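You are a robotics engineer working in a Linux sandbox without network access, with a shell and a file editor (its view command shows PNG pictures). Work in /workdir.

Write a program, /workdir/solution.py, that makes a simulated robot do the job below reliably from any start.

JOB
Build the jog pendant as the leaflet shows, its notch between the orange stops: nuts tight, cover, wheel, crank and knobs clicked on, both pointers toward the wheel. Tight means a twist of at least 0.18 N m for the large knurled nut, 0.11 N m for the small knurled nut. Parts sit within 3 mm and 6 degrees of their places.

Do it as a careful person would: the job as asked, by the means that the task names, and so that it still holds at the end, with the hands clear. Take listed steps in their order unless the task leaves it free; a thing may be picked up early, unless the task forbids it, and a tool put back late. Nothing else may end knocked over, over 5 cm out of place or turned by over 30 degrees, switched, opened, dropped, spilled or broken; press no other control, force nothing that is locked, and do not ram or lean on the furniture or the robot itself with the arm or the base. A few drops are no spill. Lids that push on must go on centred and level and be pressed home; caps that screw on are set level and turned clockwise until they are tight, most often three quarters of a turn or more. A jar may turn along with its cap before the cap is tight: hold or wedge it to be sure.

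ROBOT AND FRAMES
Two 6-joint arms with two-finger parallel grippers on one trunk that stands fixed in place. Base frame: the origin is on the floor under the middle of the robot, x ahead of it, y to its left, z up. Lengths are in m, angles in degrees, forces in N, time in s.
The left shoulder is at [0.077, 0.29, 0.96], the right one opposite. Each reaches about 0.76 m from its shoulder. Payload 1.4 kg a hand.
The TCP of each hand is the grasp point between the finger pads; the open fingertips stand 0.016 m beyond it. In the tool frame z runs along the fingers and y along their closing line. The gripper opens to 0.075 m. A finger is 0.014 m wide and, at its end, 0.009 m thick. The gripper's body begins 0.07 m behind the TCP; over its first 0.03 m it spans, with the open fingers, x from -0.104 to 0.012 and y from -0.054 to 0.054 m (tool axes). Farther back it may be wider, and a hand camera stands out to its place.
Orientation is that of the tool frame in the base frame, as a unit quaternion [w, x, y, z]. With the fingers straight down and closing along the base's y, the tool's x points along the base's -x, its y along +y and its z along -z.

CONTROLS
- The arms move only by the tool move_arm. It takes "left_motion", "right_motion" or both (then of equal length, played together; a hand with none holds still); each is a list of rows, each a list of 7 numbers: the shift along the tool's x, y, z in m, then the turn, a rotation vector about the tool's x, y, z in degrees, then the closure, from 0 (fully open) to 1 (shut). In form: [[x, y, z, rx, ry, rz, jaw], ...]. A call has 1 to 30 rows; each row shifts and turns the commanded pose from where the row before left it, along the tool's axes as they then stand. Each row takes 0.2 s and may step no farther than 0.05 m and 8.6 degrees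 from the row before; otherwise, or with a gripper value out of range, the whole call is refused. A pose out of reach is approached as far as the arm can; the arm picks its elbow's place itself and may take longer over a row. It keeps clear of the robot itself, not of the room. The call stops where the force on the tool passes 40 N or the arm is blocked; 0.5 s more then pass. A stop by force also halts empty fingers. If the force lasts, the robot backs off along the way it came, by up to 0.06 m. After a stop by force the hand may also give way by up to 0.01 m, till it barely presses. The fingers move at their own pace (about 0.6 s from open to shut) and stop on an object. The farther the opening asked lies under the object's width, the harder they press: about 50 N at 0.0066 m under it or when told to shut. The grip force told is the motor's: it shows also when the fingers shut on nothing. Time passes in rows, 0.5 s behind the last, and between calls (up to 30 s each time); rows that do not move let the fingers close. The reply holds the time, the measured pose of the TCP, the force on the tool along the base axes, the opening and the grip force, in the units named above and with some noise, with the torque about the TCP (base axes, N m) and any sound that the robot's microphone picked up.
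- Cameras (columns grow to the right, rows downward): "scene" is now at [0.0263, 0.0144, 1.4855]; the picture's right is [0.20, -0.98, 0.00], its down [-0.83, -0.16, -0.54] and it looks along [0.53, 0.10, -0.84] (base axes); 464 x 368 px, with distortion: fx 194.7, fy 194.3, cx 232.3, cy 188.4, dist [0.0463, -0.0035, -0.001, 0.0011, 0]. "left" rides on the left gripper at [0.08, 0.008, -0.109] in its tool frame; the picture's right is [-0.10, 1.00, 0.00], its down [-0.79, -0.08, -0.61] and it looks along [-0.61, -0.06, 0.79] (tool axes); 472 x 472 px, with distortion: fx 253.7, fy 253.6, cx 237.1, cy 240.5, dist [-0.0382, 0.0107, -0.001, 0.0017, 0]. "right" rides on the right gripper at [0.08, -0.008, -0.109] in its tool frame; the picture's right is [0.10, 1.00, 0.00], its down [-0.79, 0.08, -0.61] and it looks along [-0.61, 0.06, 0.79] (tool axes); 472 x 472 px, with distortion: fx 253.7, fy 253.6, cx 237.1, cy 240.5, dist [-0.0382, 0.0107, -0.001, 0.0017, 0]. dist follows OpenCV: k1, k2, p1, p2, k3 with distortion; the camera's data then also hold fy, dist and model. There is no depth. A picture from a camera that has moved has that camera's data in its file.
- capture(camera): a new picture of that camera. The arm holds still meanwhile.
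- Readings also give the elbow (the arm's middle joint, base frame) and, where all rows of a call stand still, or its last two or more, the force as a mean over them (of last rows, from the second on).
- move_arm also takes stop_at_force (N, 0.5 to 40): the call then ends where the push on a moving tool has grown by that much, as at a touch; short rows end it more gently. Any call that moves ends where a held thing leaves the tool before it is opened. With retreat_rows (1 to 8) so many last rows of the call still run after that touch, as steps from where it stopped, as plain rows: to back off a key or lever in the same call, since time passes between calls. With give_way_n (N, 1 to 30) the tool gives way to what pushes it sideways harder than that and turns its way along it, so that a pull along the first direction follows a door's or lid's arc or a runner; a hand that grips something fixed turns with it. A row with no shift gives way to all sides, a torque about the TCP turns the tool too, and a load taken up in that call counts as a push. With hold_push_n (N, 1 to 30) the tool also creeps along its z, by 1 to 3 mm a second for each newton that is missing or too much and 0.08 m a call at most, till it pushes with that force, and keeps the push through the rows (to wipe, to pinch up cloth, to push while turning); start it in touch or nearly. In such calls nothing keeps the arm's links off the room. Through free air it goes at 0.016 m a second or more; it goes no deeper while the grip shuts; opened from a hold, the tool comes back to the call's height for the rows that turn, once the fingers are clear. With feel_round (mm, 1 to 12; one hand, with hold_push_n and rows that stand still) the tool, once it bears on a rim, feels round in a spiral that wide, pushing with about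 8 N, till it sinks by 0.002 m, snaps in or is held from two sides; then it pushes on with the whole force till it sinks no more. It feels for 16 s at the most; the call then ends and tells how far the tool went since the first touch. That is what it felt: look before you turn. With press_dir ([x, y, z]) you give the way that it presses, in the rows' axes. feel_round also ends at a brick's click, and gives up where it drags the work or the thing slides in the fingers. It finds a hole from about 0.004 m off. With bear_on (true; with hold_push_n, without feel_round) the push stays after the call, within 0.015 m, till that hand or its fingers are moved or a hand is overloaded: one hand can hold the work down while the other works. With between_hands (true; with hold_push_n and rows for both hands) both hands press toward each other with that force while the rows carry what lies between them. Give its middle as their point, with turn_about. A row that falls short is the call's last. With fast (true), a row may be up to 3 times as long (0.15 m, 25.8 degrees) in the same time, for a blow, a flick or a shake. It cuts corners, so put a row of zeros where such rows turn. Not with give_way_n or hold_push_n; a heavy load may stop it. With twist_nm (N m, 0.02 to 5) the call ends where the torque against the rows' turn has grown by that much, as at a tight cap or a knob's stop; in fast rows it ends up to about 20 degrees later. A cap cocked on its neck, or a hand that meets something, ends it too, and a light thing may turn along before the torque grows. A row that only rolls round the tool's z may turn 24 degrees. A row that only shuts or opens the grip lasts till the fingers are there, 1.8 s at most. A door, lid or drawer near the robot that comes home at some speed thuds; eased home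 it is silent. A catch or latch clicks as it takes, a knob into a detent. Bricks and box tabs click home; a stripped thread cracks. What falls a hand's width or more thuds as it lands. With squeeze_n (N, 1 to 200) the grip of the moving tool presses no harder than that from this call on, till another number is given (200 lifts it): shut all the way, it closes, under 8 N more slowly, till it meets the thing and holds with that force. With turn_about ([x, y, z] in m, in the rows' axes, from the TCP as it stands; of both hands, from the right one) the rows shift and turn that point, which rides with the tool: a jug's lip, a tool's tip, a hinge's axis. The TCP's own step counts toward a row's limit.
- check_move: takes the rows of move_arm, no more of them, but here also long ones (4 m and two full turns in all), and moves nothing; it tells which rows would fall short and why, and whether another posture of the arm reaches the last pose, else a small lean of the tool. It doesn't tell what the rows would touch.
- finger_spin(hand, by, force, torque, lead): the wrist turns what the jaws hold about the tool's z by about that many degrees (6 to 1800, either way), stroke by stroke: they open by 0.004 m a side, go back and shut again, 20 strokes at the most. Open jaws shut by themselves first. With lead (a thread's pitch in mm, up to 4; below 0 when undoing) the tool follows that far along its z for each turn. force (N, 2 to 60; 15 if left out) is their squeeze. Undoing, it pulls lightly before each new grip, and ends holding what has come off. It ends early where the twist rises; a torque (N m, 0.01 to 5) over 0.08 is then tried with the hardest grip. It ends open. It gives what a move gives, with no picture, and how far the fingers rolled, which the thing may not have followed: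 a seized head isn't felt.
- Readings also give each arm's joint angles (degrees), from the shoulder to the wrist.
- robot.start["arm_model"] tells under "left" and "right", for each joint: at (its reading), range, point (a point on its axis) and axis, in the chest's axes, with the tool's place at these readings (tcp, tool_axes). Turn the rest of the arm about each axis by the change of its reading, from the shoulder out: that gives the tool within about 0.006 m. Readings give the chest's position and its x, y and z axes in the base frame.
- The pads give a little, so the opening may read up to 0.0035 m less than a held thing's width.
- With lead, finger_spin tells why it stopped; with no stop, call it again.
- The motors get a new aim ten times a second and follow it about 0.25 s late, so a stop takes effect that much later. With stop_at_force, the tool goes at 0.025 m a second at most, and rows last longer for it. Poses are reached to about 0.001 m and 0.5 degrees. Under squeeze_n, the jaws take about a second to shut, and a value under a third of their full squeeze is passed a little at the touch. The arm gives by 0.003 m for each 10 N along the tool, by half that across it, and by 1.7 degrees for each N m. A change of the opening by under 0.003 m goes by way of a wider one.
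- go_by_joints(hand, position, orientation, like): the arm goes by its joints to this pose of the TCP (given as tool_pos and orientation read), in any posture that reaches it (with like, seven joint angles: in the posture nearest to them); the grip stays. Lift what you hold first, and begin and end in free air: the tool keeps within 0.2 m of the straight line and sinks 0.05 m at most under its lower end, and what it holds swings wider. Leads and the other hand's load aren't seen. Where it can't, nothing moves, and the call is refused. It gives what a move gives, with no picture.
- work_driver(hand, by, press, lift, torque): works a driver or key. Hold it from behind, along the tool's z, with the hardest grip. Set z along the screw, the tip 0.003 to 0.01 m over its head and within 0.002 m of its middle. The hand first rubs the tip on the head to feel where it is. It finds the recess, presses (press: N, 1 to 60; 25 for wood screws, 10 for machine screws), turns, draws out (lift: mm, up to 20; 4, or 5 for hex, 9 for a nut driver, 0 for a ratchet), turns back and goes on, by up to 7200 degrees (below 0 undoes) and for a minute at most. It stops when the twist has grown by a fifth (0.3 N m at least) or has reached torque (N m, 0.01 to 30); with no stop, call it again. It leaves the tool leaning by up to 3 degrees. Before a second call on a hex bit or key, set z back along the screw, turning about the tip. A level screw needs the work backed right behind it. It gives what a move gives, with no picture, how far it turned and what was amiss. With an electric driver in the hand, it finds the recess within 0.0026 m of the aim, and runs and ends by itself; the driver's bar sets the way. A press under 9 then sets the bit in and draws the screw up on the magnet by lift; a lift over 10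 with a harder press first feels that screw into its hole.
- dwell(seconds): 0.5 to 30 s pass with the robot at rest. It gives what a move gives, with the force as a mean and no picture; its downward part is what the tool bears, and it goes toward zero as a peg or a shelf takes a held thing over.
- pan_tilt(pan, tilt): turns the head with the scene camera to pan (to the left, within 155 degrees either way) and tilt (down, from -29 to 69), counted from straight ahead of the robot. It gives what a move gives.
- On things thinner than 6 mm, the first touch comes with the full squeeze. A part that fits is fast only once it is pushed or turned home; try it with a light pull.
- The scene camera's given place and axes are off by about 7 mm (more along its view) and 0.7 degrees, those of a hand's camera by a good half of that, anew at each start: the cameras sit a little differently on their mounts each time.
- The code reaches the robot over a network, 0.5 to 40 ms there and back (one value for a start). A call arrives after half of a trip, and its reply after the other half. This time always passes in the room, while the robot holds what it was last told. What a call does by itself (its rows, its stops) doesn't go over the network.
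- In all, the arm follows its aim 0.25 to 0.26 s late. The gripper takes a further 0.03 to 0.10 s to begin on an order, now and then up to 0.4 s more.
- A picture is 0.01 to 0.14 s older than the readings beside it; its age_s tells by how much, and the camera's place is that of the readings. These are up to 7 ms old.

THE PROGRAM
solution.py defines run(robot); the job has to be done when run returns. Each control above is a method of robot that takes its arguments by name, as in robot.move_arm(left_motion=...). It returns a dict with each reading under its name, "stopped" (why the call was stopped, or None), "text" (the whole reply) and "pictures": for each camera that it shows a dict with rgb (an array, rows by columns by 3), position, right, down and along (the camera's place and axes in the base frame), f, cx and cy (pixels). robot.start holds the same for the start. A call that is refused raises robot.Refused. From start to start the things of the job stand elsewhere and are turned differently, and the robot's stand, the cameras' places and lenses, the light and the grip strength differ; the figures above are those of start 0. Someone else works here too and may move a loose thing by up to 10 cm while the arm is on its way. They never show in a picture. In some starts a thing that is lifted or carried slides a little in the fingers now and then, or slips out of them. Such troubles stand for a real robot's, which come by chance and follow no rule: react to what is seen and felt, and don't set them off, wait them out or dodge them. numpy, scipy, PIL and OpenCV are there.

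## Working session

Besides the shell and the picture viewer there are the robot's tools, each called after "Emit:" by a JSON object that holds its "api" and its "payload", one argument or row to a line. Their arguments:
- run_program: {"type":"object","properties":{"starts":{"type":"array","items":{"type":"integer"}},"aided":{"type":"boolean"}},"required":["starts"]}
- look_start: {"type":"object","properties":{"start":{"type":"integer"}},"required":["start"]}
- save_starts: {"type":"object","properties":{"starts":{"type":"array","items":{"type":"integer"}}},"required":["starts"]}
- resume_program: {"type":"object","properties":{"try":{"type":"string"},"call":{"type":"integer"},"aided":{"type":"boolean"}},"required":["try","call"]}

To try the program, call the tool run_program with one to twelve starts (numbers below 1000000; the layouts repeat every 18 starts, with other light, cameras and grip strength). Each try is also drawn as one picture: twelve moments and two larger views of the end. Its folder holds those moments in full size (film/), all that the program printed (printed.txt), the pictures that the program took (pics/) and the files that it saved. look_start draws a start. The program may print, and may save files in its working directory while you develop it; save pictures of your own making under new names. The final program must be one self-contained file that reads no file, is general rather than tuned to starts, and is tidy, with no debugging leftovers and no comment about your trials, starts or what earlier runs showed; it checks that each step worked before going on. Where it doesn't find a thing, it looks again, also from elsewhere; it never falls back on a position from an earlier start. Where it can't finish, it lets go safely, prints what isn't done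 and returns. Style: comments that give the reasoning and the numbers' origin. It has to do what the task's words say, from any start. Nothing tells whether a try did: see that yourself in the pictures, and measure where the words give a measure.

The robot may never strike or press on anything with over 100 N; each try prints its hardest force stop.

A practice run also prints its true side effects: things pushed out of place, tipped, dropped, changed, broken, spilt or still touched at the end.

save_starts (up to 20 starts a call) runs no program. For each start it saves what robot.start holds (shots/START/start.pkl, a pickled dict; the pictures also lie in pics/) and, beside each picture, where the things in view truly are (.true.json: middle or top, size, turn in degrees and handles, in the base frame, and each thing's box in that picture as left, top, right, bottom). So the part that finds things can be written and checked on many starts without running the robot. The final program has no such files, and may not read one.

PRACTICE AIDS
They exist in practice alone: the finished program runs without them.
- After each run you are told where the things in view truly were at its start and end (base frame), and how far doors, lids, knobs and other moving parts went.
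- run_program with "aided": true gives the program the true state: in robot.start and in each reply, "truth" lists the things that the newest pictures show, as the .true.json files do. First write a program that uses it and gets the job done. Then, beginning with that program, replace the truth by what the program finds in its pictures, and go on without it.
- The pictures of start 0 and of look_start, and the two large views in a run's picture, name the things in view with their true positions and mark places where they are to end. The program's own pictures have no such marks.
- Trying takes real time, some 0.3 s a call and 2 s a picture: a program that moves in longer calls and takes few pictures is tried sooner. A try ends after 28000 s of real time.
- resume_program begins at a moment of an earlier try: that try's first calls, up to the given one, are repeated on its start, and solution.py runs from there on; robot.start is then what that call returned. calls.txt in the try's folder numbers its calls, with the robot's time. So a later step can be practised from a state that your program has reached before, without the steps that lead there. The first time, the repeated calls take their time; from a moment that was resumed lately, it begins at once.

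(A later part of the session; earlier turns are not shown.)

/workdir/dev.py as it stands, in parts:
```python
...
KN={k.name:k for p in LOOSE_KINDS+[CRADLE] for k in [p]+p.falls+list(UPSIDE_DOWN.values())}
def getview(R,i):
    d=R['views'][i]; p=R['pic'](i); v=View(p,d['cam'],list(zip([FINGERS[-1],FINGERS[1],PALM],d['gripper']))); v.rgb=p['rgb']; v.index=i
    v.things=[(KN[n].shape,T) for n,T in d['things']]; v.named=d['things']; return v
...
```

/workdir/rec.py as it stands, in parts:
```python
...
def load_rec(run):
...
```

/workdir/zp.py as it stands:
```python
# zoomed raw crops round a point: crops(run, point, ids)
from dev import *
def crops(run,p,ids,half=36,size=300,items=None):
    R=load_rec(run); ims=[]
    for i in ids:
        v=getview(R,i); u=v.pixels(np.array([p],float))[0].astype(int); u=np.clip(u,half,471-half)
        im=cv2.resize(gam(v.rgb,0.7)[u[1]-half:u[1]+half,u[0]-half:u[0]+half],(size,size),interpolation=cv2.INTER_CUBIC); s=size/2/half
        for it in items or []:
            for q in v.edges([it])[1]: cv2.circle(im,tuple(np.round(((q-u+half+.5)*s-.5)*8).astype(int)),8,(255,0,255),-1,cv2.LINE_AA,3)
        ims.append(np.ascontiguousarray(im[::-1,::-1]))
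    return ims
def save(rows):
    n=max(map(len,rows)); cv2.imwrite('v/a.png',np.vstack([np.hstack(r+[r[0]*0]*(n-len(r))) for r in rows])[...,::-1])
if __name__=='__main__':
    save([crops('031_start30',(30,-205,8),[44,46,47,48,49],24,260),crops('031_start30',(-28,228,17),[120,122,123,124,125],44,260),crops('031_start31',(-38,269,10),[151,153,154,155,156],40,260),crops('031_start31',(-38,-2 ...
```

Emit:
{"api": "run_program", "payload": {
  "starts": [27,30,31],
  "aided": true
}}

```text
start 27: the program ran to its end; ended at 475 s after 265 calls; force stops 1, the hardest at 40 N; side effects: none; picture: runs/032_start27/film.png
truly, at the start (base frame, m): back shell middle [0.43, 0.247, 0.749], turned -100.0 degrees; circuit board middle [0.394, 0.345, 0.765], turned 127.0 degrees; round encoder middle [0.579, 0.096, 0.763], turned 55.0 degrees; rotary switch middle [0.608, 0.351, 0.76], turned 22.0 degrees; rotary switch middle [0.296, 0.469, 0.76], turned -164.0 degrees; cable gland middle [0.361, 0.42, 0.747], turned -77.0 degrees; scale ring middle [0.327, 0.005, 0.756], turned 46.0 degrees; front cover middle [0.373, 0.009, 0.746], turned -87.0 degrees; large knurled nut middle [0.429, -0.058, 0.744], turned -85.0 degrees; hand wheel middle [0.495, -0.046, 0.747], turned 1.0 degrees; crank handle middle [0.385, -0.062, 0.753], turned 159.0 degrees; small knurled nut middle [0.396, -0.185, 0.744], turned -101.0 degrees; small knurled nut middle [0.517, -0.138, 0.744], turned -77.0 degrees; selector knob middle [0.551, 0.043, 0.748], turned 159.0 degrees; selector knob middle [0.429, -0.116, 0.748], turned -84.0 degrees; board rest middle [0.436, 0.342, 0.748], turned -100.0 degrees
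truly, at the end (base frame, m): back shell middle [0.43, 0.247, 0.749], turned -100.0 degrees; circuit board middle [0.394, 0.345, 0.765], turned 127.0 degrees; round encoder middle [0.529, 0.301, 0.758], turned 168.0 degrees; rotary switch middle [0.608, 0.351, 0.76], turned 22.0 degrees; cable gland middle [0.361, 0.42, 0.747], turned -77.0 degrees; scale ring middle [0.327, 0.005, 0.756], turned 46.0 degrees; front cover middle [0.373, 0.009, 0.746], turned -87.0 degrees; large knurled nut middle [0.429, -0.058, 0.744], turned -85.0 degrees; hand wheel middle [0.495, -0.046, 0.747], turned 1.0 degrees; crank handle middle [0.385, -0.062, 0.753], turned 159.0 degrees; small knurled nut middle [0.396, -0.185, 0.744], turned -101.0 degrees; small knurled nut middle [0.55, -0.245, 0.744], turned 167.0 degrees; selector knob middle [0.584, 0.303, 0.75], turned 3.0 degrees; selector knob middle [0.429, -0.116, 0.748], turned -84.0 degrees; board rest middle [0.436, 0.342, 0.748], turned -100.0 degrees; assembly cradle middle [0.4, 0.13, 0.752], turned -90.0 degrees
rotary switch 0 [0, 0]
knob 1 [90, 0]
small nut the fingers did not get the small nut properly
encoder the left arm was stopped: stopped in row 5 (left hand): the 
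real 602 cpu 112

start 30: the program ran to its end; ended at 799 s after 460 calls; force stops 0; side effects: none; picture: runs/032_start30/film.png
truly, at the start (base frame, m): back shell middle [0.371, 0.2, 0.749], turned -91.0 degrees; circuit board middle [0.548, 0.205, 0.749], turned 166.0 degrees; round encoder middle [0.421, 0.367, 0.763], turned 21.0 degrees; rotary switch middle [0.478, 0.268, 0.76], turned -140.0 degrees; rotary switch middle [0.332, 0.394, 0.76], turned 36.0 degrees; cable gland middle [0.436, 0.432, 0.747], turned -123.0 degrees; scale ring middle [0.378, -0.133, 0.749], turned -138.0 degrees; front cover middle [0.372, -0.044, 0.746], turned -89.0 degrees; large knurled nut middle [0.406, -0.151, 0.744], turned -104.0 degrees; hand wheel middle [0.551, -0.137, 0.747], turned -102.0 degrees; crank handle middle [0.382, -0.212, 0.753], turned -153.0 degrees; small knurled nut middle [0.5, -0.206, 0.744], turned -95.0 degrees; small knurled nut middle [0.435, -0.236, 0.744], turned -58.0 degrees; selector knob middle [0.562, -0.016, 0.748], turned 140.0 degrees; selector knob middle [0.473, -0.147, 0.748], turned -74.0 degrees; pendant cord middle [0.539, -0.537, 1.065]
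truly, at the end (base frame, m): back shell middle [0.371, 0.2, 0.749], turned -91.0 degrees; circuit board middle [0.548, 0.205, 0.749], turned 166.0 degrees; round encoder middle [0.478, 0.328, 0.763], turned 52.0 degrees; rotary switch middle [0.476, 0.271, 0.76], turned -140.0 degrees; rotary switch middle [0.332, 0.394, 0.76], turned 36.0 degrees; cable gland middle [0.436, 0.432, 0.747], turned -123.0 degrees; scale ring middle [0.378, -0.133, 0.749], turned -138.0 degrees; front cover middle [0.372, -0.044, 0.746], turned -89.0 degrees; large knurled nut middle [0.406, -0.151, 0.744], turned -104.0 degrees; hand wheel middle [0.551, -0.137, 0.747], turned -102.0 degrees; small knurled nut middle [0.5, -0.206, 0.744], turned -95.0 degrees; small knurled nut middle [0.435, -0.236, 0.744], turned -58.0 degrees; selector knob middle [0.482, 0.167, 0.75], turned 162.0 degrees; selector knob middle [0.473, -0.147, 0.748], turned -74.0 degrees; board rest middle [0.375, 0.29, 0.748], turned -90.0 degrees; crank block middle [0.33, -0.21, 0.747], turned -90.0 degrees
rotary switch 0 [0, 0]
knob 5 [90, 0]
large nut 0 [0]
encoder 3 [0]
real 1010 cpu 221

start 31: the program ran to its end; ended at 627 s after 332 calls; force stops 0; side effects: none; picture: runs/032_start31/film.png
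truly, at the start (base frame, m): back shell middle [0.404, 0.132, 0.749], turned -88.0 degrees; circuit board middle [0.346, 0.212, 0.763], turned -96.0 degrees; round encoder middle [0.454, 0.346, 0.763], turned 45.0 degrees; rotary switch middle [0.327, 0.306, 0.76], turned -71.0 degrees; rotary switch middle [0.525, 0.102, 0.76], turned -176.0 degrees; cable gland middle [0.467, 0.221, 0.747], turned 0.0 degrees; scale ring middle [0.537, -0.252, 0.743], turned 91.0 degrees; front cover middle [0.405, -0.097, 0.746], turned -86.0 degrees; large knurled nut middle [0.41, -0.164, 0.744], turned -94.0 degrees; hand wheel middle [0.472, -0.173, 0.747], turned -79.0 degrees; crank handle middle [0.39, -0.206, 0.753], turned 53.0 degrees; small knurled nut middle [0.38, -0.279, 0.744], turned -67.0 degrees; small knurled nut middle [0.439, -0.249, 0.744], turned -55.0 degrees; selector knob middle [0.542, 0.018, 0.748], turned -114.0 degrees; selector knob middle [0.567, -0.079, 0.748], turned -68.0 degrees; ring peg middle [0.335, -0.175, 0.748], turned -90.0 degrees
truly, at the end (base frame, m): back shell middle [0.404, 0.132, 0.749], turned -88.0 degrees; circuit board middle [0.346, 0.212, 0.763], turned -96.0 degrees; round encoder middle [0.426, 0.312, 0.753], turned 123.0 degrees; rotary switch middle [0.327, 0.306, 0.76], turned -71.0 degrees; rotary switch middle [0.525, 0.102, 0.76], turned -176.0 degrees; cable gland middle [0.467, 0.221, 0.747], turned 0.0 degrees; scale ring middle [0.537, -0.252, 0.743], turned 91.0 degrees; front cover middle [0.405, -0.097, 0.746], turned -86.0 degrees; large knurled nut middle [0.516, 0.203, 0.744], turned -70.0 degrees; hand wheel middle [0.472, -0.173, 0.747], turned -79.0 degrees; crank handle middle [0.39, -0.206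, 0.753], turned 53.0 degrees; small knurled nut middle [0.38, -0.279, 0.744], turned -67.0 degrees; small knurled nut middle [0.439, -0.249, 0.744], turned -55.0 degrees; selector knob middle [0.542, 0.018, 0.748], turned -114.0 degrees; selector knob middle [0.567, -0.079, 0.748], turned -68.0 degrees; crank block middle [0.33, -0.26, 0.747], turned -90.0 degrees
rotary switch 0 [0, 0]
knob 0 [0, 0]
large nut 2 [0]
encoder 0 [119]
real 826 cpu 182
```

```bash
cd /workdir; for s in 27 30 31; do echo "=== $s"; grep -E "SAY|roll|relay|TROUBLE|grip|down|inspect|>>" runs/032_start$s/log.txt | cut -c1-200; done
```

```text
=== 27
  67   87s SAY == rotary switch
  74  128s inspect rotary switch 0.58 [0.2 2.2 0.1 0.2 0.1 1.2] tilt 0.30 [208.6 223.3 20.9] #34
  74  128s SAY no topple rotary switch
  74  128s SAY == knob
  80  143s inspect knob 0.63 [0.2 -0.5 1.0 -0.2 -0.1 -2.0] tilt 0.18 [150.9 -87.3 8.2] #36
  80  143s relay knob left 6.78 [131.4 21.3 9.0] 29.36 lean 20.00 tilt 70.00
  93  169s down [-0.2 1.5 -1.4 -0.4 0.0 1.0] tips 4.10 1.20
  94  170s grip 19.10 19.80
 110  196s SAY   found ['knob', '180 degrees'] [90, 0]
 114  202s inspect knob tipped by 180 degrees 0.34 [-0.4 -2.7 -1.7 -0.0 -0.0 -0.0] tilt 0.07 [119.4 18.9 6.3] #47
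 114  202s relay knob tipped by 180 degrees left 3.61 [140.0 115.0 0.0] 120.00 lean 10.00 tilt 0.00
 124  220s down [1.5 0.1 -1.0 0.1 -0.1 0.2] tips 4.87 -0.70
 125  222s grip 19.30 19.80
 141  250s SAY turned
 143  253s SAY   found ['knob', ' 90 degrees'] [90, 0]
 148  263s inspect knob tipped by 90 degrees 0.38 [0.7 4.9 0.3 0.0 -0.2 -171.7] tilt 0.15 [145.2 114.1 9.1] #57
 148  263s roll knob tipped by 90 degrees 12.75
 148  263s relay knob tipped by 90 degrees left 12.75 [147.9 185.5 7.3] -30.00 lean 20.00 tilt 70.00
 152  276s SAY TROUBLE the knob tipped by 90 degrees is no longer where it was
 154  278s SAY   found ['knob', ' 90 degrees'] [90, 0]
 159  286s inspect knob tipped by 90 degrees 0.01 [-8.7 10.7 0.7 -0.1 -0.1 106.5] tilt 0.01 [136.6 124.8 9.8] #60
 159  286s SAY == small nut
 166  301s inspect small nut 0.54 [-0.9 0.5 0.5 0.1 -0.1 0.0] tilt 0.04 [117.9 -268.2 3.7] #62
 166  301s relay small nut left 7.19 [140.0 96.4 10.5] 168.83 lean 40.00 tilt 70.00
 193  347s down [1.1 -1.0 0.8 1.7 0.2 0.0] tips 5.24 -0.80
 194  348s grip 0.10 22.30
 195  349s SAY TROUBLE the fingers did not get the small nut properly
 197  352s SAY == encoder
 204  366s inspect encoder 0.57 [1.8 0.0 1.3 0.0 0.2 0.0] tilt 0.28 [181.1 -33.2 23.9] #75
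 204  366s relay encoder left 5.52 [89.4 154.0 16.6] 113.08 lean 40.00 tilt 70.00
 216  386s down [-1.2 0.1 -0.4 -0.1 -0.2 0.5] tips 10.77 -0.20
 217  388s grip 34.20 35
 236  420s SAY   found [' 90 degrees'] [90]
 240  429s inspect encoder tipped by 90 degrees 0.44 [0.4 0.4 -0.7 0.4 -0.1 -0.3] tilt 0.24 [103.3 164.8 17.1] #86
 240  429s roll encoder tipped by 90 degrees None
 240  429s relay encoder tipped by 90 degrees left 17.36 [139.9 160.0 0.0] -161.52 lean 0.00 tilt 0.00
 260  468s down [1.1 -0.9 -16.0 -1.8 3.0 0.2] tips 14.72 25.10
 260  468s SAY TROUBLE the fingers are not round the encoder tipped by 90 degrees
 261  469s   >> move_arm stopped in row 1 (left hand): the force on the tool passed its limit at 40 N (the readings are from after the stop); the commanded pose is now the measured one
 262  471s SAY   found [' 90 degrees'] [90]
 263  473s   >> move_arm stopped in row 5 (left hand): the held thing left the tool; the commanded pose is now the measured one
 263  473s SAY TROUBLE the left arm was stopped: stopped in row 5 (left hand): the held thing left the tool; the commanded pose is now the measured one
=== 30
  76  102s SAY == rotary switch
  83  144s inspect rotary switch 0.54 [0.5 0.6 -0.7 -0.2 -0.4 0.5] tilt 0.06 [77.8 188.3 19.8] #37
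  83  144s SAY no topple rotary switch
  83  144s SAY == knob
  88  156s inspect knob 0.59 [0.0 -0.3 0.6 -0.1 -0.1 -3.8] tilt 0.21 [162.2 -95.6 8.0] #39
  88  156s relay knob left 8.96 [78.2 78.2 8.6] -38.94 lean 40.00 tilt 63.64
 107  185s down [0.3 0.0 -1.8 0.5 0.5 1.2] tips 8.05 0.80
 108  186s grip 19.00 19.80
 124  214s SAY   found ['knob', ' 90 degrees'] [90, 0]
 128  221s inspect knob tipped by 90 degrees 0.38 [3.7 -1.0 -0.1 -0.1 -0.1 93.2] tilt 0.10 [84.7 89.0 9.5] #53
 128  221s roll knob tipped by 90 degrees 17.67
 128  221s relay knob tipped by 90 degrees left 7.59 [110.0 220.0 0.0] 108.81 lean 0.00 tilt 0.00
 132  237s SAY TROUBLE the knob tipped by 90 degrees is no longer where it was
 134  240s SAY   found ['knob', ' 90 degrees'] [90, 0]
 140  250s inspect knob tipped by 90 degrees 0.39 [0.1 -0.1 -0.0 -0.3 0.1 179.6] tilt 0.11 [84.8 88.9 9.4] #56
 140  250s roll knob tipped by 90 degrees None
 140  250s relay knob tipped by 90 degrees left 6.46 [110.0 220.0 0.0] 78.40 lean 0.00 tilt 0.00
 160  281s down [-0.9 0.2 -0.5 0.5 0.9 -1.5] tips 3.29 0.60
 161  284s grip 14.70 19.80
 162  284s SAY TROUBLE the fingers did not get the knob tipped by 90 degrees properly
 164  287s SAY   found ['knob', ' 90 degrees'] [90, 0]
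 169  294s inspect knob tipped by 90 degrees 0.36 [1.8 -1.2 -0.6 -0.1 -0.4 4.4] tilt 0.15 [84.7 87.0 9.5] #66
 169  294s roll knob tipped by 90 degrees None
 169  294s relay knob tipped by 90 degrees left 6.78 [110.0 220.0 0.0] 78.94 lean 0.00 tilt 0.00
 189  327s down [-1.6 0.6 -1.7 0.1 0.4 -1.0] tips 5.25 0.50
 190  328s grip 14.60 19.80
 191  330s SAY TROUBLE the fingers did not get the knob tipped by 90 degrees properly
 193  332s SAY   found ['knob', ' 90 degrees'] [90, 0]
 198  341s inspect knob tipped by 90 degrees 0.41 [2.3 -0.5 -1.1 -0.1 -0.3 3.9] tilt 0.11 [84.7 86.1 9.6] #77
 198  341s roll knob tipped by 90 degrees None
 198  341s relay knob tipped by 90 degrees left 7.21 [110.0 220.0 0.0] 76.97 lean 10.00 tilt 0.00
 224  380s down [-0.9 1.7 1.9 0.1 -0.0 -2.1] tips 1.39 -0.20
 225  381s grip 14.50 19.80
 226  382s SAY TROUBLE the fingers did not get the knob tipped by 90 degrees properly
 228  384s SAY   found ['knob', ' 90 degrees'] [90, 0]
 234  393s inspect knob tipped by 90 degrees 0.37 [1.1 -1.7 -0.7 -0.0 -0.0 9.2] tilt 0.07 [84.4 86.4 9.8] #91
 234  393s roll knob tipped by 90 degrees None
 234  393s relay knob tipped by 90 degrees left 6.92 [110.0 220.0 0.0] 80.37 lean 0.00 tilt 0.00
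 257  429s down [-1.6 -1.1 -0.0 0.1 0.3 0.1] tips 3.78 0.30
 258  430s grip 14.60 19.80
 259  432s SAY TROUBLE the fingers did not get the knob tipped by 90 degrees properly
 261  433s SAY   found ['knob', ' 90 degrees'] [90, 0]
 266  441s inspect knob tipped by 90 degrees 0.36 [1.9 0.2 -1.9 -0.1 -0.2 4.2] tilt 0.08 [83.9 86.0 9.0] #103
 266  441s roll knob tipped by 90 degrees None
 266  441s relay knob tipped by 90 degrees left 7.39 [110.0 220.0 0.0] 75.99 lean 0.00 tilt 0.00
 286  474s down [-0.3 -0.8 -1.8 -0.0 -0.0 -2.1] tips 5.05 0.80
 287  476s grip 14.70 19.80
 288  477s SAY TROUBLE the fingers did not get the knob tipped by 90 degrees properly
 290  479s SAY   found ['knob', ' 90 degrees'] [90, 0]
 297  491s inspect knob tipped by 90 degrees 0.40 [1.0 0.3 -0.8 -0.1 -0.2 5.9] tilt 0.07 [82.8 86.0 9.6] #114
 297  491s SAY == large nut
 305  507s inspect large nut 0.49 [-0.3 1.6 0.9 0.0 -0.1 0.0] tilt 0.05 [5.6 -230.4 4.4] #116
 305  507s SAY == encoder
 311  519s inspect encoder 0.49 [-0.7 2.5 -2.4 -0.3 0.8 0.0] tilt 0.75 [19.9 289.7 22.0] #119
 311  519s relay encoder left 4.47 [-31.0 285.6 16.7] -86.12 lean 40.00 tilt 70.00
 323  538s down [1.7 1.8 -0.6 -0.5 1.0 0.1] tips 11.27 1.60
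 324  540s grip 34.00 35
 341  566s SAY   found ['118 degrees'] [118]
 345  573s inspect encoder tipped by 118 degrees 0.43 [-3.1 1.4 0.7 0.0 0.1 -1.2] tilt 0.05 [-11.2 277.1 20.3] #130
 345  573s roll encoder tipped by 118 degrees None
 345  573s relay encoder tipped by 118 degrees left 20.23 [95.0 250.0 0.0] -100.29 lean 0.00 tilt 0.00
 359  599s down [-2.4 1.7 1.1 0.0 0.4 1.6] tips 7.42 0.80
 360  600s grip 34.30 35
 376  629s SAY   found ['118 degrees'] [118]
 380  636s inspect encoder tipped by 118 degrees 0.43 [0.1 -0.3 -0.3 -0.1 0.0 -0.2] tilt 0.03 [96.3 251.4 19.7] #142
 380  636s roll encoder tipped by 118 degrees None
 380  636s relay encoder tipped by 118 degrees left 11.01 [95.0 250.0 0.0] 139.38 lean 0.00 tilt 0.00
 394  661s down [-0.7 0.9 -1.3 -1.4 0.7 -0.5] tips 9.48 -0.20
 395  662s grip 34.30 35
 421  710s SAY   found ['118 degrees'] [119]
 425  739s inspect encoder tipped by 118 degrees 0.46 [0.0 -0.2 2.7 -2.2 -1.9 -1.2] tilt 2.52 [93.6 250.4 22.6] #158
 425  739s roll encoder tipped by 118 degrees 11.81
 425  739s relay encoder tipped by 118 degrees left 11.81 [80.0 284.5 15.0] 90.00 lean 50.00 tilt 80.00
 439  759s down [2.1 -0.5 -0.1 0.3 0.7 -0.1] tips 13.76 -0.80
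 440  762s grip 33.90 35
 460  799s SAY   found ['encoder'] [0]
=== 31
  74   96s SAY == rotary switch
  81  137s inspect rotary switch 0.51 [0.2 0.2 -0.5 -0.0 0.0 0.1] tilt 0.11 [125.6 72.0 19.7] #37
  81  137s SAY no topple rotary switch
  81  137s SAY == knob
  86  150s inspect knob 0.62 [-0.4 -0.7 0.3 -0.2 0.1 8.6] tilt 0.23 [141.9 -11.7 7.8] #39
  86  150s SAY no topple knob
  86  150s SAY == large nut
  92  164s inspect large nut 0.65 [0.2 -0.3 0.8 0.0 -0.1 0.0] tilt 0.15 [9.9 -194.7 5.4] #41
  92  164s relay large nut left 6.58 [124.1 111.5 12.1] 146.12 lean 40.00 tilt 70.00
 105  192s down [1.0 0.2 0.7 -0.3 0.1 0.1] tips 2.00 3.80
 106  193s grip 25.10 25.10
 127  228s SAY   found [' 90 degrees'] [90]
 131  235s inspect large nut tipped by 90 degrees 0.46 [-0.8 -0.5 0.4 -0.0 -0.0 -1.2] tilt 0.06 [129.0 111.6 13.7] #52
 131  235s relay large nut tipped by 90 degrees left 1.29 [110.0 145.0 0.0] -30.00 lean 0.00 tilt 0.00
 141  249s down [-0.6 -0.5 -1.3 -0.0 -0.2 0.8] tips 5.87 0.10
 142  251s grip 25.40 25.10
 157  276s SAY turned
 159  279s SAY   found [' 90 degrees'] [90]
 163  286s inspect large nut tipped by 90 degrees 0.50 [-0.4 -0.7 0.2 0.0 0.0 -1.7] tilt 0.15 [109.9 143.8 13.6] #62
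 163  286s roll large nut tipped by 90 degrees None
 163  286s relay large nut tipped by 90 degrees left 8.38 [110.0 145.0 0.0] -120.38 lean 10.00 tilt 0.00
 180  311s down [0.7 0.7 0.3 -0.2 -0.1 1.2] tips 3.13 0.60
 181  313s grip 25.30 25.10
 199  345s SAY   found [' 90 degrees'] [90]
 203  352s inspect large nut tipped by 90 degrees 0.48 [-0.7 0.2 0.9 -0.0 0.0 2.2] tilt 0.03 [95.1 153.4 14.1] #76
 203  352s roll large nut tipped by 90 degrees 7.15
 203  352s relay large nut tipped by 90 degrees left 7.15 [110.0 162.9 6.3] -90.00 lean 40.00 tilt 70.00
 213  368s down [-0.5 0.4 -1.0 -0.6 0.2 -1.7] tips 6.26 1.20
 214  370s grip 25.30 25.10
 234  405s SAY   found ['large nut'] [0]
 234  405s SAY == encoder
 238  412s inspect encoder 0.45 [0.6 3.9 -1.4 -0.2 1.0 0.0] tilt 0.66 [53.8 320.1 23.6] #86
 238  412s relay encoder left 3.82 [-16.7 280.0 16.7] 0.00 lean 40.00 tilt 70.00
 250  432s down [1.1 0.8 0.0 0.0 0.2 0.1] tips 11.66 -1.70
 251  434s grip 33.70 35
 328  591s SAY   found [' 90 degrees'] [119]
 332  627s inspect encoder tipped by 90 degrees 0.15 [-4.1 -2.9 1.4 6.8 -8.5 0.0] tilt 10.17 [-65.9 -296.1 57.3] #125
```

```bash
cd /workdir; python3 - <<'E'
from zp import *
def near(run,i,name):
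    R=load_rec(run); v=getview(R,i); return [(KN[n].shape,T) for n,T in v.named if name in n]
rows=[crops('032_start30',(84.7,88,9.5),[51,52,53,54,55,56],24,240),
crops('032_start30',(84.7,88,9.5),[58,60,62,63,64,65],30,240),
crops('032_start27',(122,19,9.5),[45,46,47,48,50,52],26,240),
crops('032_start27',(145,114,9.5),[55,56,57,58,59,60],26,240),
crops('032_start27',(103,165,17),[84,85,86,88,90,93],60,240)]
save(rows)
E
sed -n '/SAY == small nut/,/SAY == encoder/p' runs/032_start27/log.txt | grep -v "look" | cut -c1-170; sed -n '/^ 240/,$p' runs/032_start27/log.txt | grep -v "look" | cut -c1-170
```

```text
 159  286s SAY == small nut
 166  301s inspect small nut 0.54 [-0.9 0.5 0.5 0.1 -0.1 0.0] tilt 0.04 [117.9 -268.2 3.7] #62
 166  301s relay small nut left 7.19 [140.0 96.4 10.5] 168.83 lean 40.00 tilt 70.00
 173  328s refit small nut 0.34 [116.6 -266.3 4.9] q=0.34 n=80 #63
 173  328s   descend 19.20 [-1.2 2.4 3.6 0.1 0.2 0.2]
 175  329s refit small nut 0.41 [118.1 -266.8 5.4] q=0.41 n=80 #64
 175  329s   descend 11.20 [0.5 -0.2 1.3 -1.7 -0.6 0.0]
 177  330s refit small nut 0.46 [119.6 -270.7 4.4] q=0.45 n=80 #65
 177  330s   descend 11.20 [3.7 -4.0 3.7 -2.0 -1.2 0.1]
 179  332s refit small nut 0.47 [119.7 -270.0 4.6] q=0.47 n=80 #66
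 179  332s   descend 11.20 [4.3 -1.1 4.6 -1.1 -0.2 0.3]
 181  334s refit small nut 0.44 [119.7 -269.6 4.5] q=0.44 n=80 #67
 181  334s   descend 11.20 [2.7 0.3 1.6 -0.5 -0.7 0.4]
 183  336s refit small nut 0.42 [120.0 -268.0 4.5] q=0.42 n=80 #68
 183  336s   descend 11.20 [-0.2 3.3 -3.6 -0.5 -0.5 -0.1]
 185  338s refit small nut 0.45 [121.0 -268.8 4.6] q=0.45 n=80 #69
 185  338s   descend 11.20 [0.6 0.5 -1.6 0.7 -0.9 -0.1]
 187  339s refit small nut 0.41 [121.0 -269.0 4.0] q=0.41 n=80 #70
 189  342s refit small nut 0.54 [119.1 -265.8 4.5] q=0.54 n=80 #71
 191  344s refit small nut 0.55 [119.5 -266.8 4.9] q=0.55 n=80 #72
 193  347s refit small nut 0.53 [119.8 -267.6 5.5] q=0.50 n=80 #73
 193  347s down [1.1 -1.0 0.8 1.7 0.2 0.0] tips 5.24 -0.80
 194  348s grip 0.10 22.30
 195  349s SAY TROUBLE the fingers did not get the small nut properly
 197  352s SAY == encoder
 240  429s inspect encoder tipped by 90 degrees 0.44 [0.4 0.4 -0.7 0.4 -0.1 -0.3] tilt 0.24 [103.3 164.8 17.1] #86
 240  429s roll encoder tipped by 90 degrees None
 240  429s relay encoder tipped by 90 degrees left 17.36 [139.9 160.0 0.0] -161.52 lean 0.00 tilt 0.00
 244  453s refit encoder tipped by 90 degrees 0.54 [102.2 165.4 0.3] q=0.54 n=105 #87
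 244  453s   descend 28 [-2.3 -3.1 -0.2 -0.2 0.5 -0.6]
 246  454s refit encoder tipped by 90 degrees 0.53 [101.8 164.6 0.3] q=0.52 n=104 #88
 246  454s   descend 20 [-1.0 -0.6 0.1 -0.1 -0.0 -0.2]
 248  457s refit encoder tipped by 90 degrees 0.51 [101.5 163.4 -0.0] q=0.50 n=116 #89
 248  457s   descend 20 [1.1 -1.1 1.6 -0.4 -0.2 -0.8]
 250  458s refit encoder tipped by 90 degrees 0.53 [101.2 163.7 0.0] q=0.52 n=112 #90
 250  458s   descend 20 [0.5 -0.8 -0.2 -0.3 -0.5 -0.7]
 252  460s refit encoder tipped by 90 degrees 0.51 [101.7 163.5 -0.4] q=0.49 n=103 #91
 254  463s refit encoder tipped by 90 degrees 0.53 [101.2 163.3 -1.1] q=0.50 n=105 #92
 256  465s refit encoder tipped by 90 degrees 0.51 [107.0 163.6 -1.8] q=0.49 n=106 #93
 258  466s refit encoder tipped by 90 degrees 0.29 [111.5 165.9 -1.3] q=0.28 n=101 #94
 260  468s refit encoder tipped by 90 degrees 0.50 [116.7 165.1 -3.6] q=0.47 n=105 #95
 260  468s down [1.1 -0.9 -16.0 -1.8 3.0 0.2] tips 14.72 25.10
 260  468s SAY TROUBLE the fingers are not round the encoder tipped by 90 degrees
 261  469s   >> move_arm stopped in row 1 (left hand): the force on the tool passed its limit at 40 N (the readings are from after the stop); the commanded pose is now th
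 262  471s SAY   found [' 90 degrees'] [90]
 263  473s   >> move_arm stopped in row 5 (left hand): the held thing left the tool; the commanded pose is now the measured one
 263  473s SAY TROUBLE the left arm was stopped: stopped in row 5 (left hand): the held thing left the tool; the commanded pose is now the measured one
```

View /workdir/v/a.png

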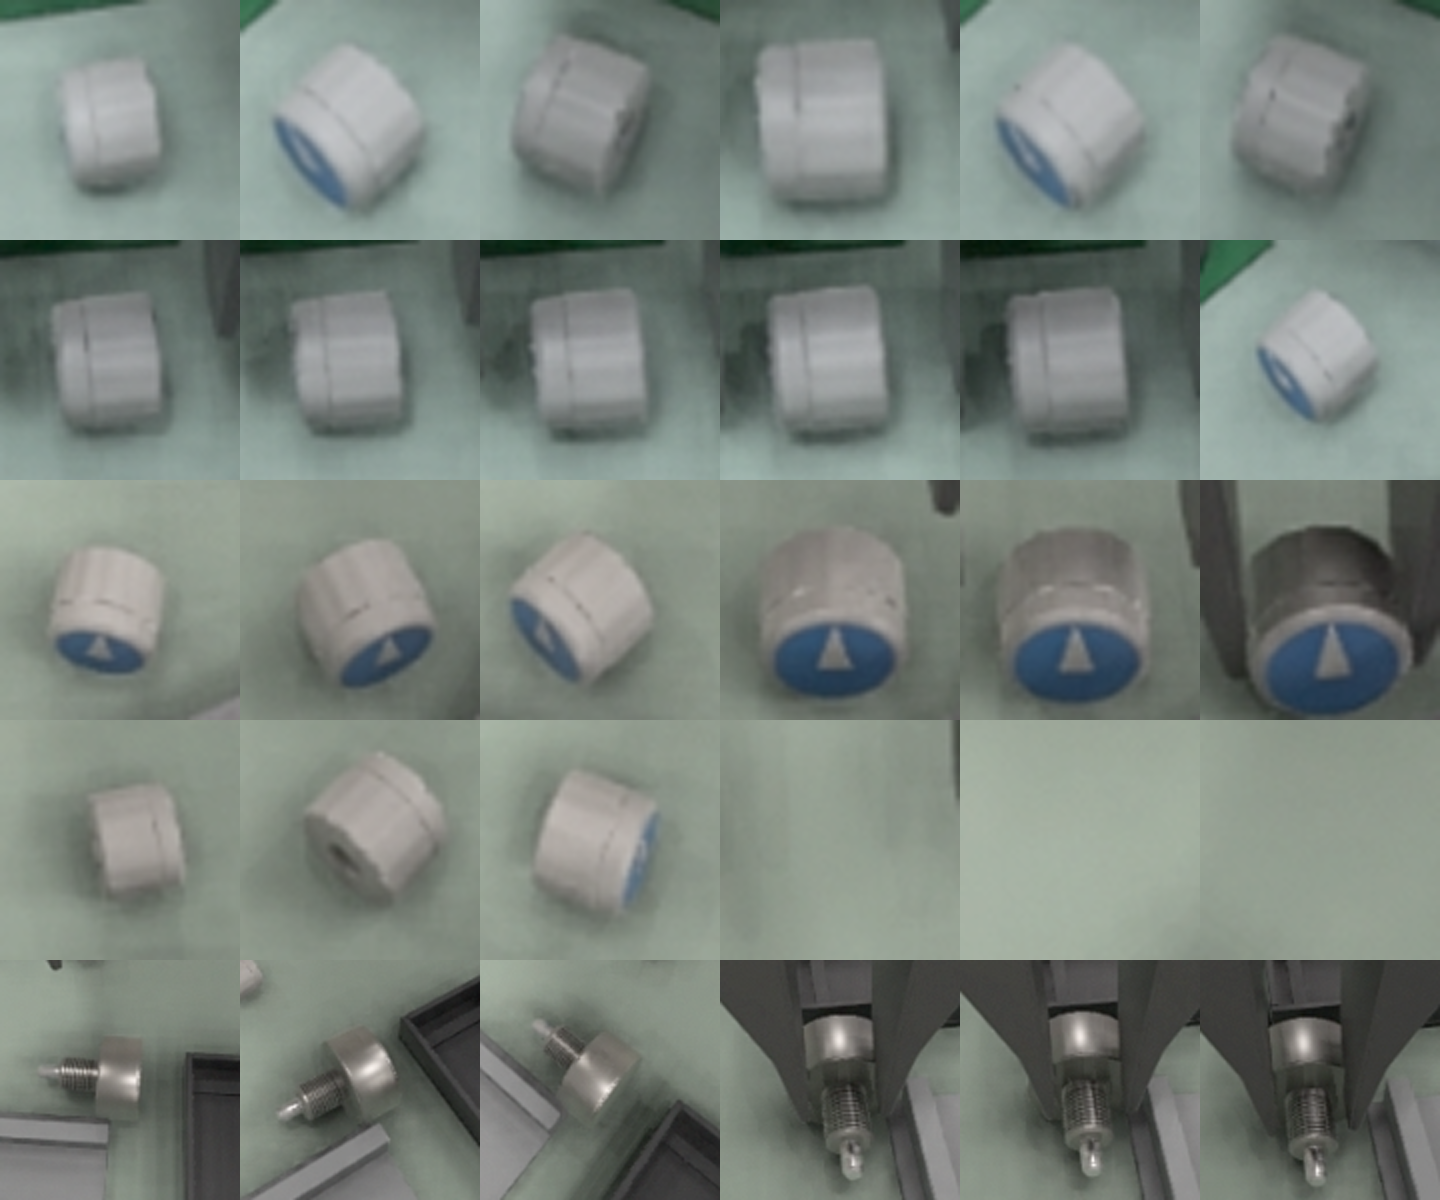

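```bash
cd /workdir; wc -l src/*.py; cat build.sh
```

```text
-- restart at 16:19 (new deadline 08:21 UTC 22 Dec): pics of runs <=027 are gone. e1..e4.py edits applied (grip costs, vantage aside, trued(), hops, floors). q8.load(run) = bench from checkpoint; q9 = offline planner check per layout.
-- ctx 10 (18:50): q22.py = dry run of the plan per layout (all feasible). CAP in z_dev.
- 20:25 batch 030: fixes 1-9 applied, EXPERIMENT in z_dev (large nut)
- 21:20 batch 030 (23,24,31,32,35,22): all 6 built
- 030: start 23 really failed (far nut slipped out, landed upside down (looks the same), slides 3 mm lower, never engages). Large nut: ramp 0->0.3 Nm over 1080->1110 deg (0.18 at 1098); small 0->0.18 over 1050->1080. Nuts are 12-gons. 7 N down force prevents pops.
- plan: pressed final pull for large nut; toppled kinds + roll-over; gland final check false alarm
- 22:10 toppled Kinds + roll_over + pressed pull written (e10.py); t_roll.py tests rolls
   100 src/a_geom.py
   140 src/b_shape.py
   284 src/c_parts.py
   230 src/d_view.py
   372 src/df_find.py
   346 src/e_arm.py
   261 src/f_bench.py
   177 src/g_plan.py
   817 src/h_job.py
    72 src/z_dev.py
  2799 total
#!/bin/bash
cd /workdir; (cat src/[a-y]*_*.py src/z_dev.py; cat "$@") > solution.py; python3 -m py_compile solution.py
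```

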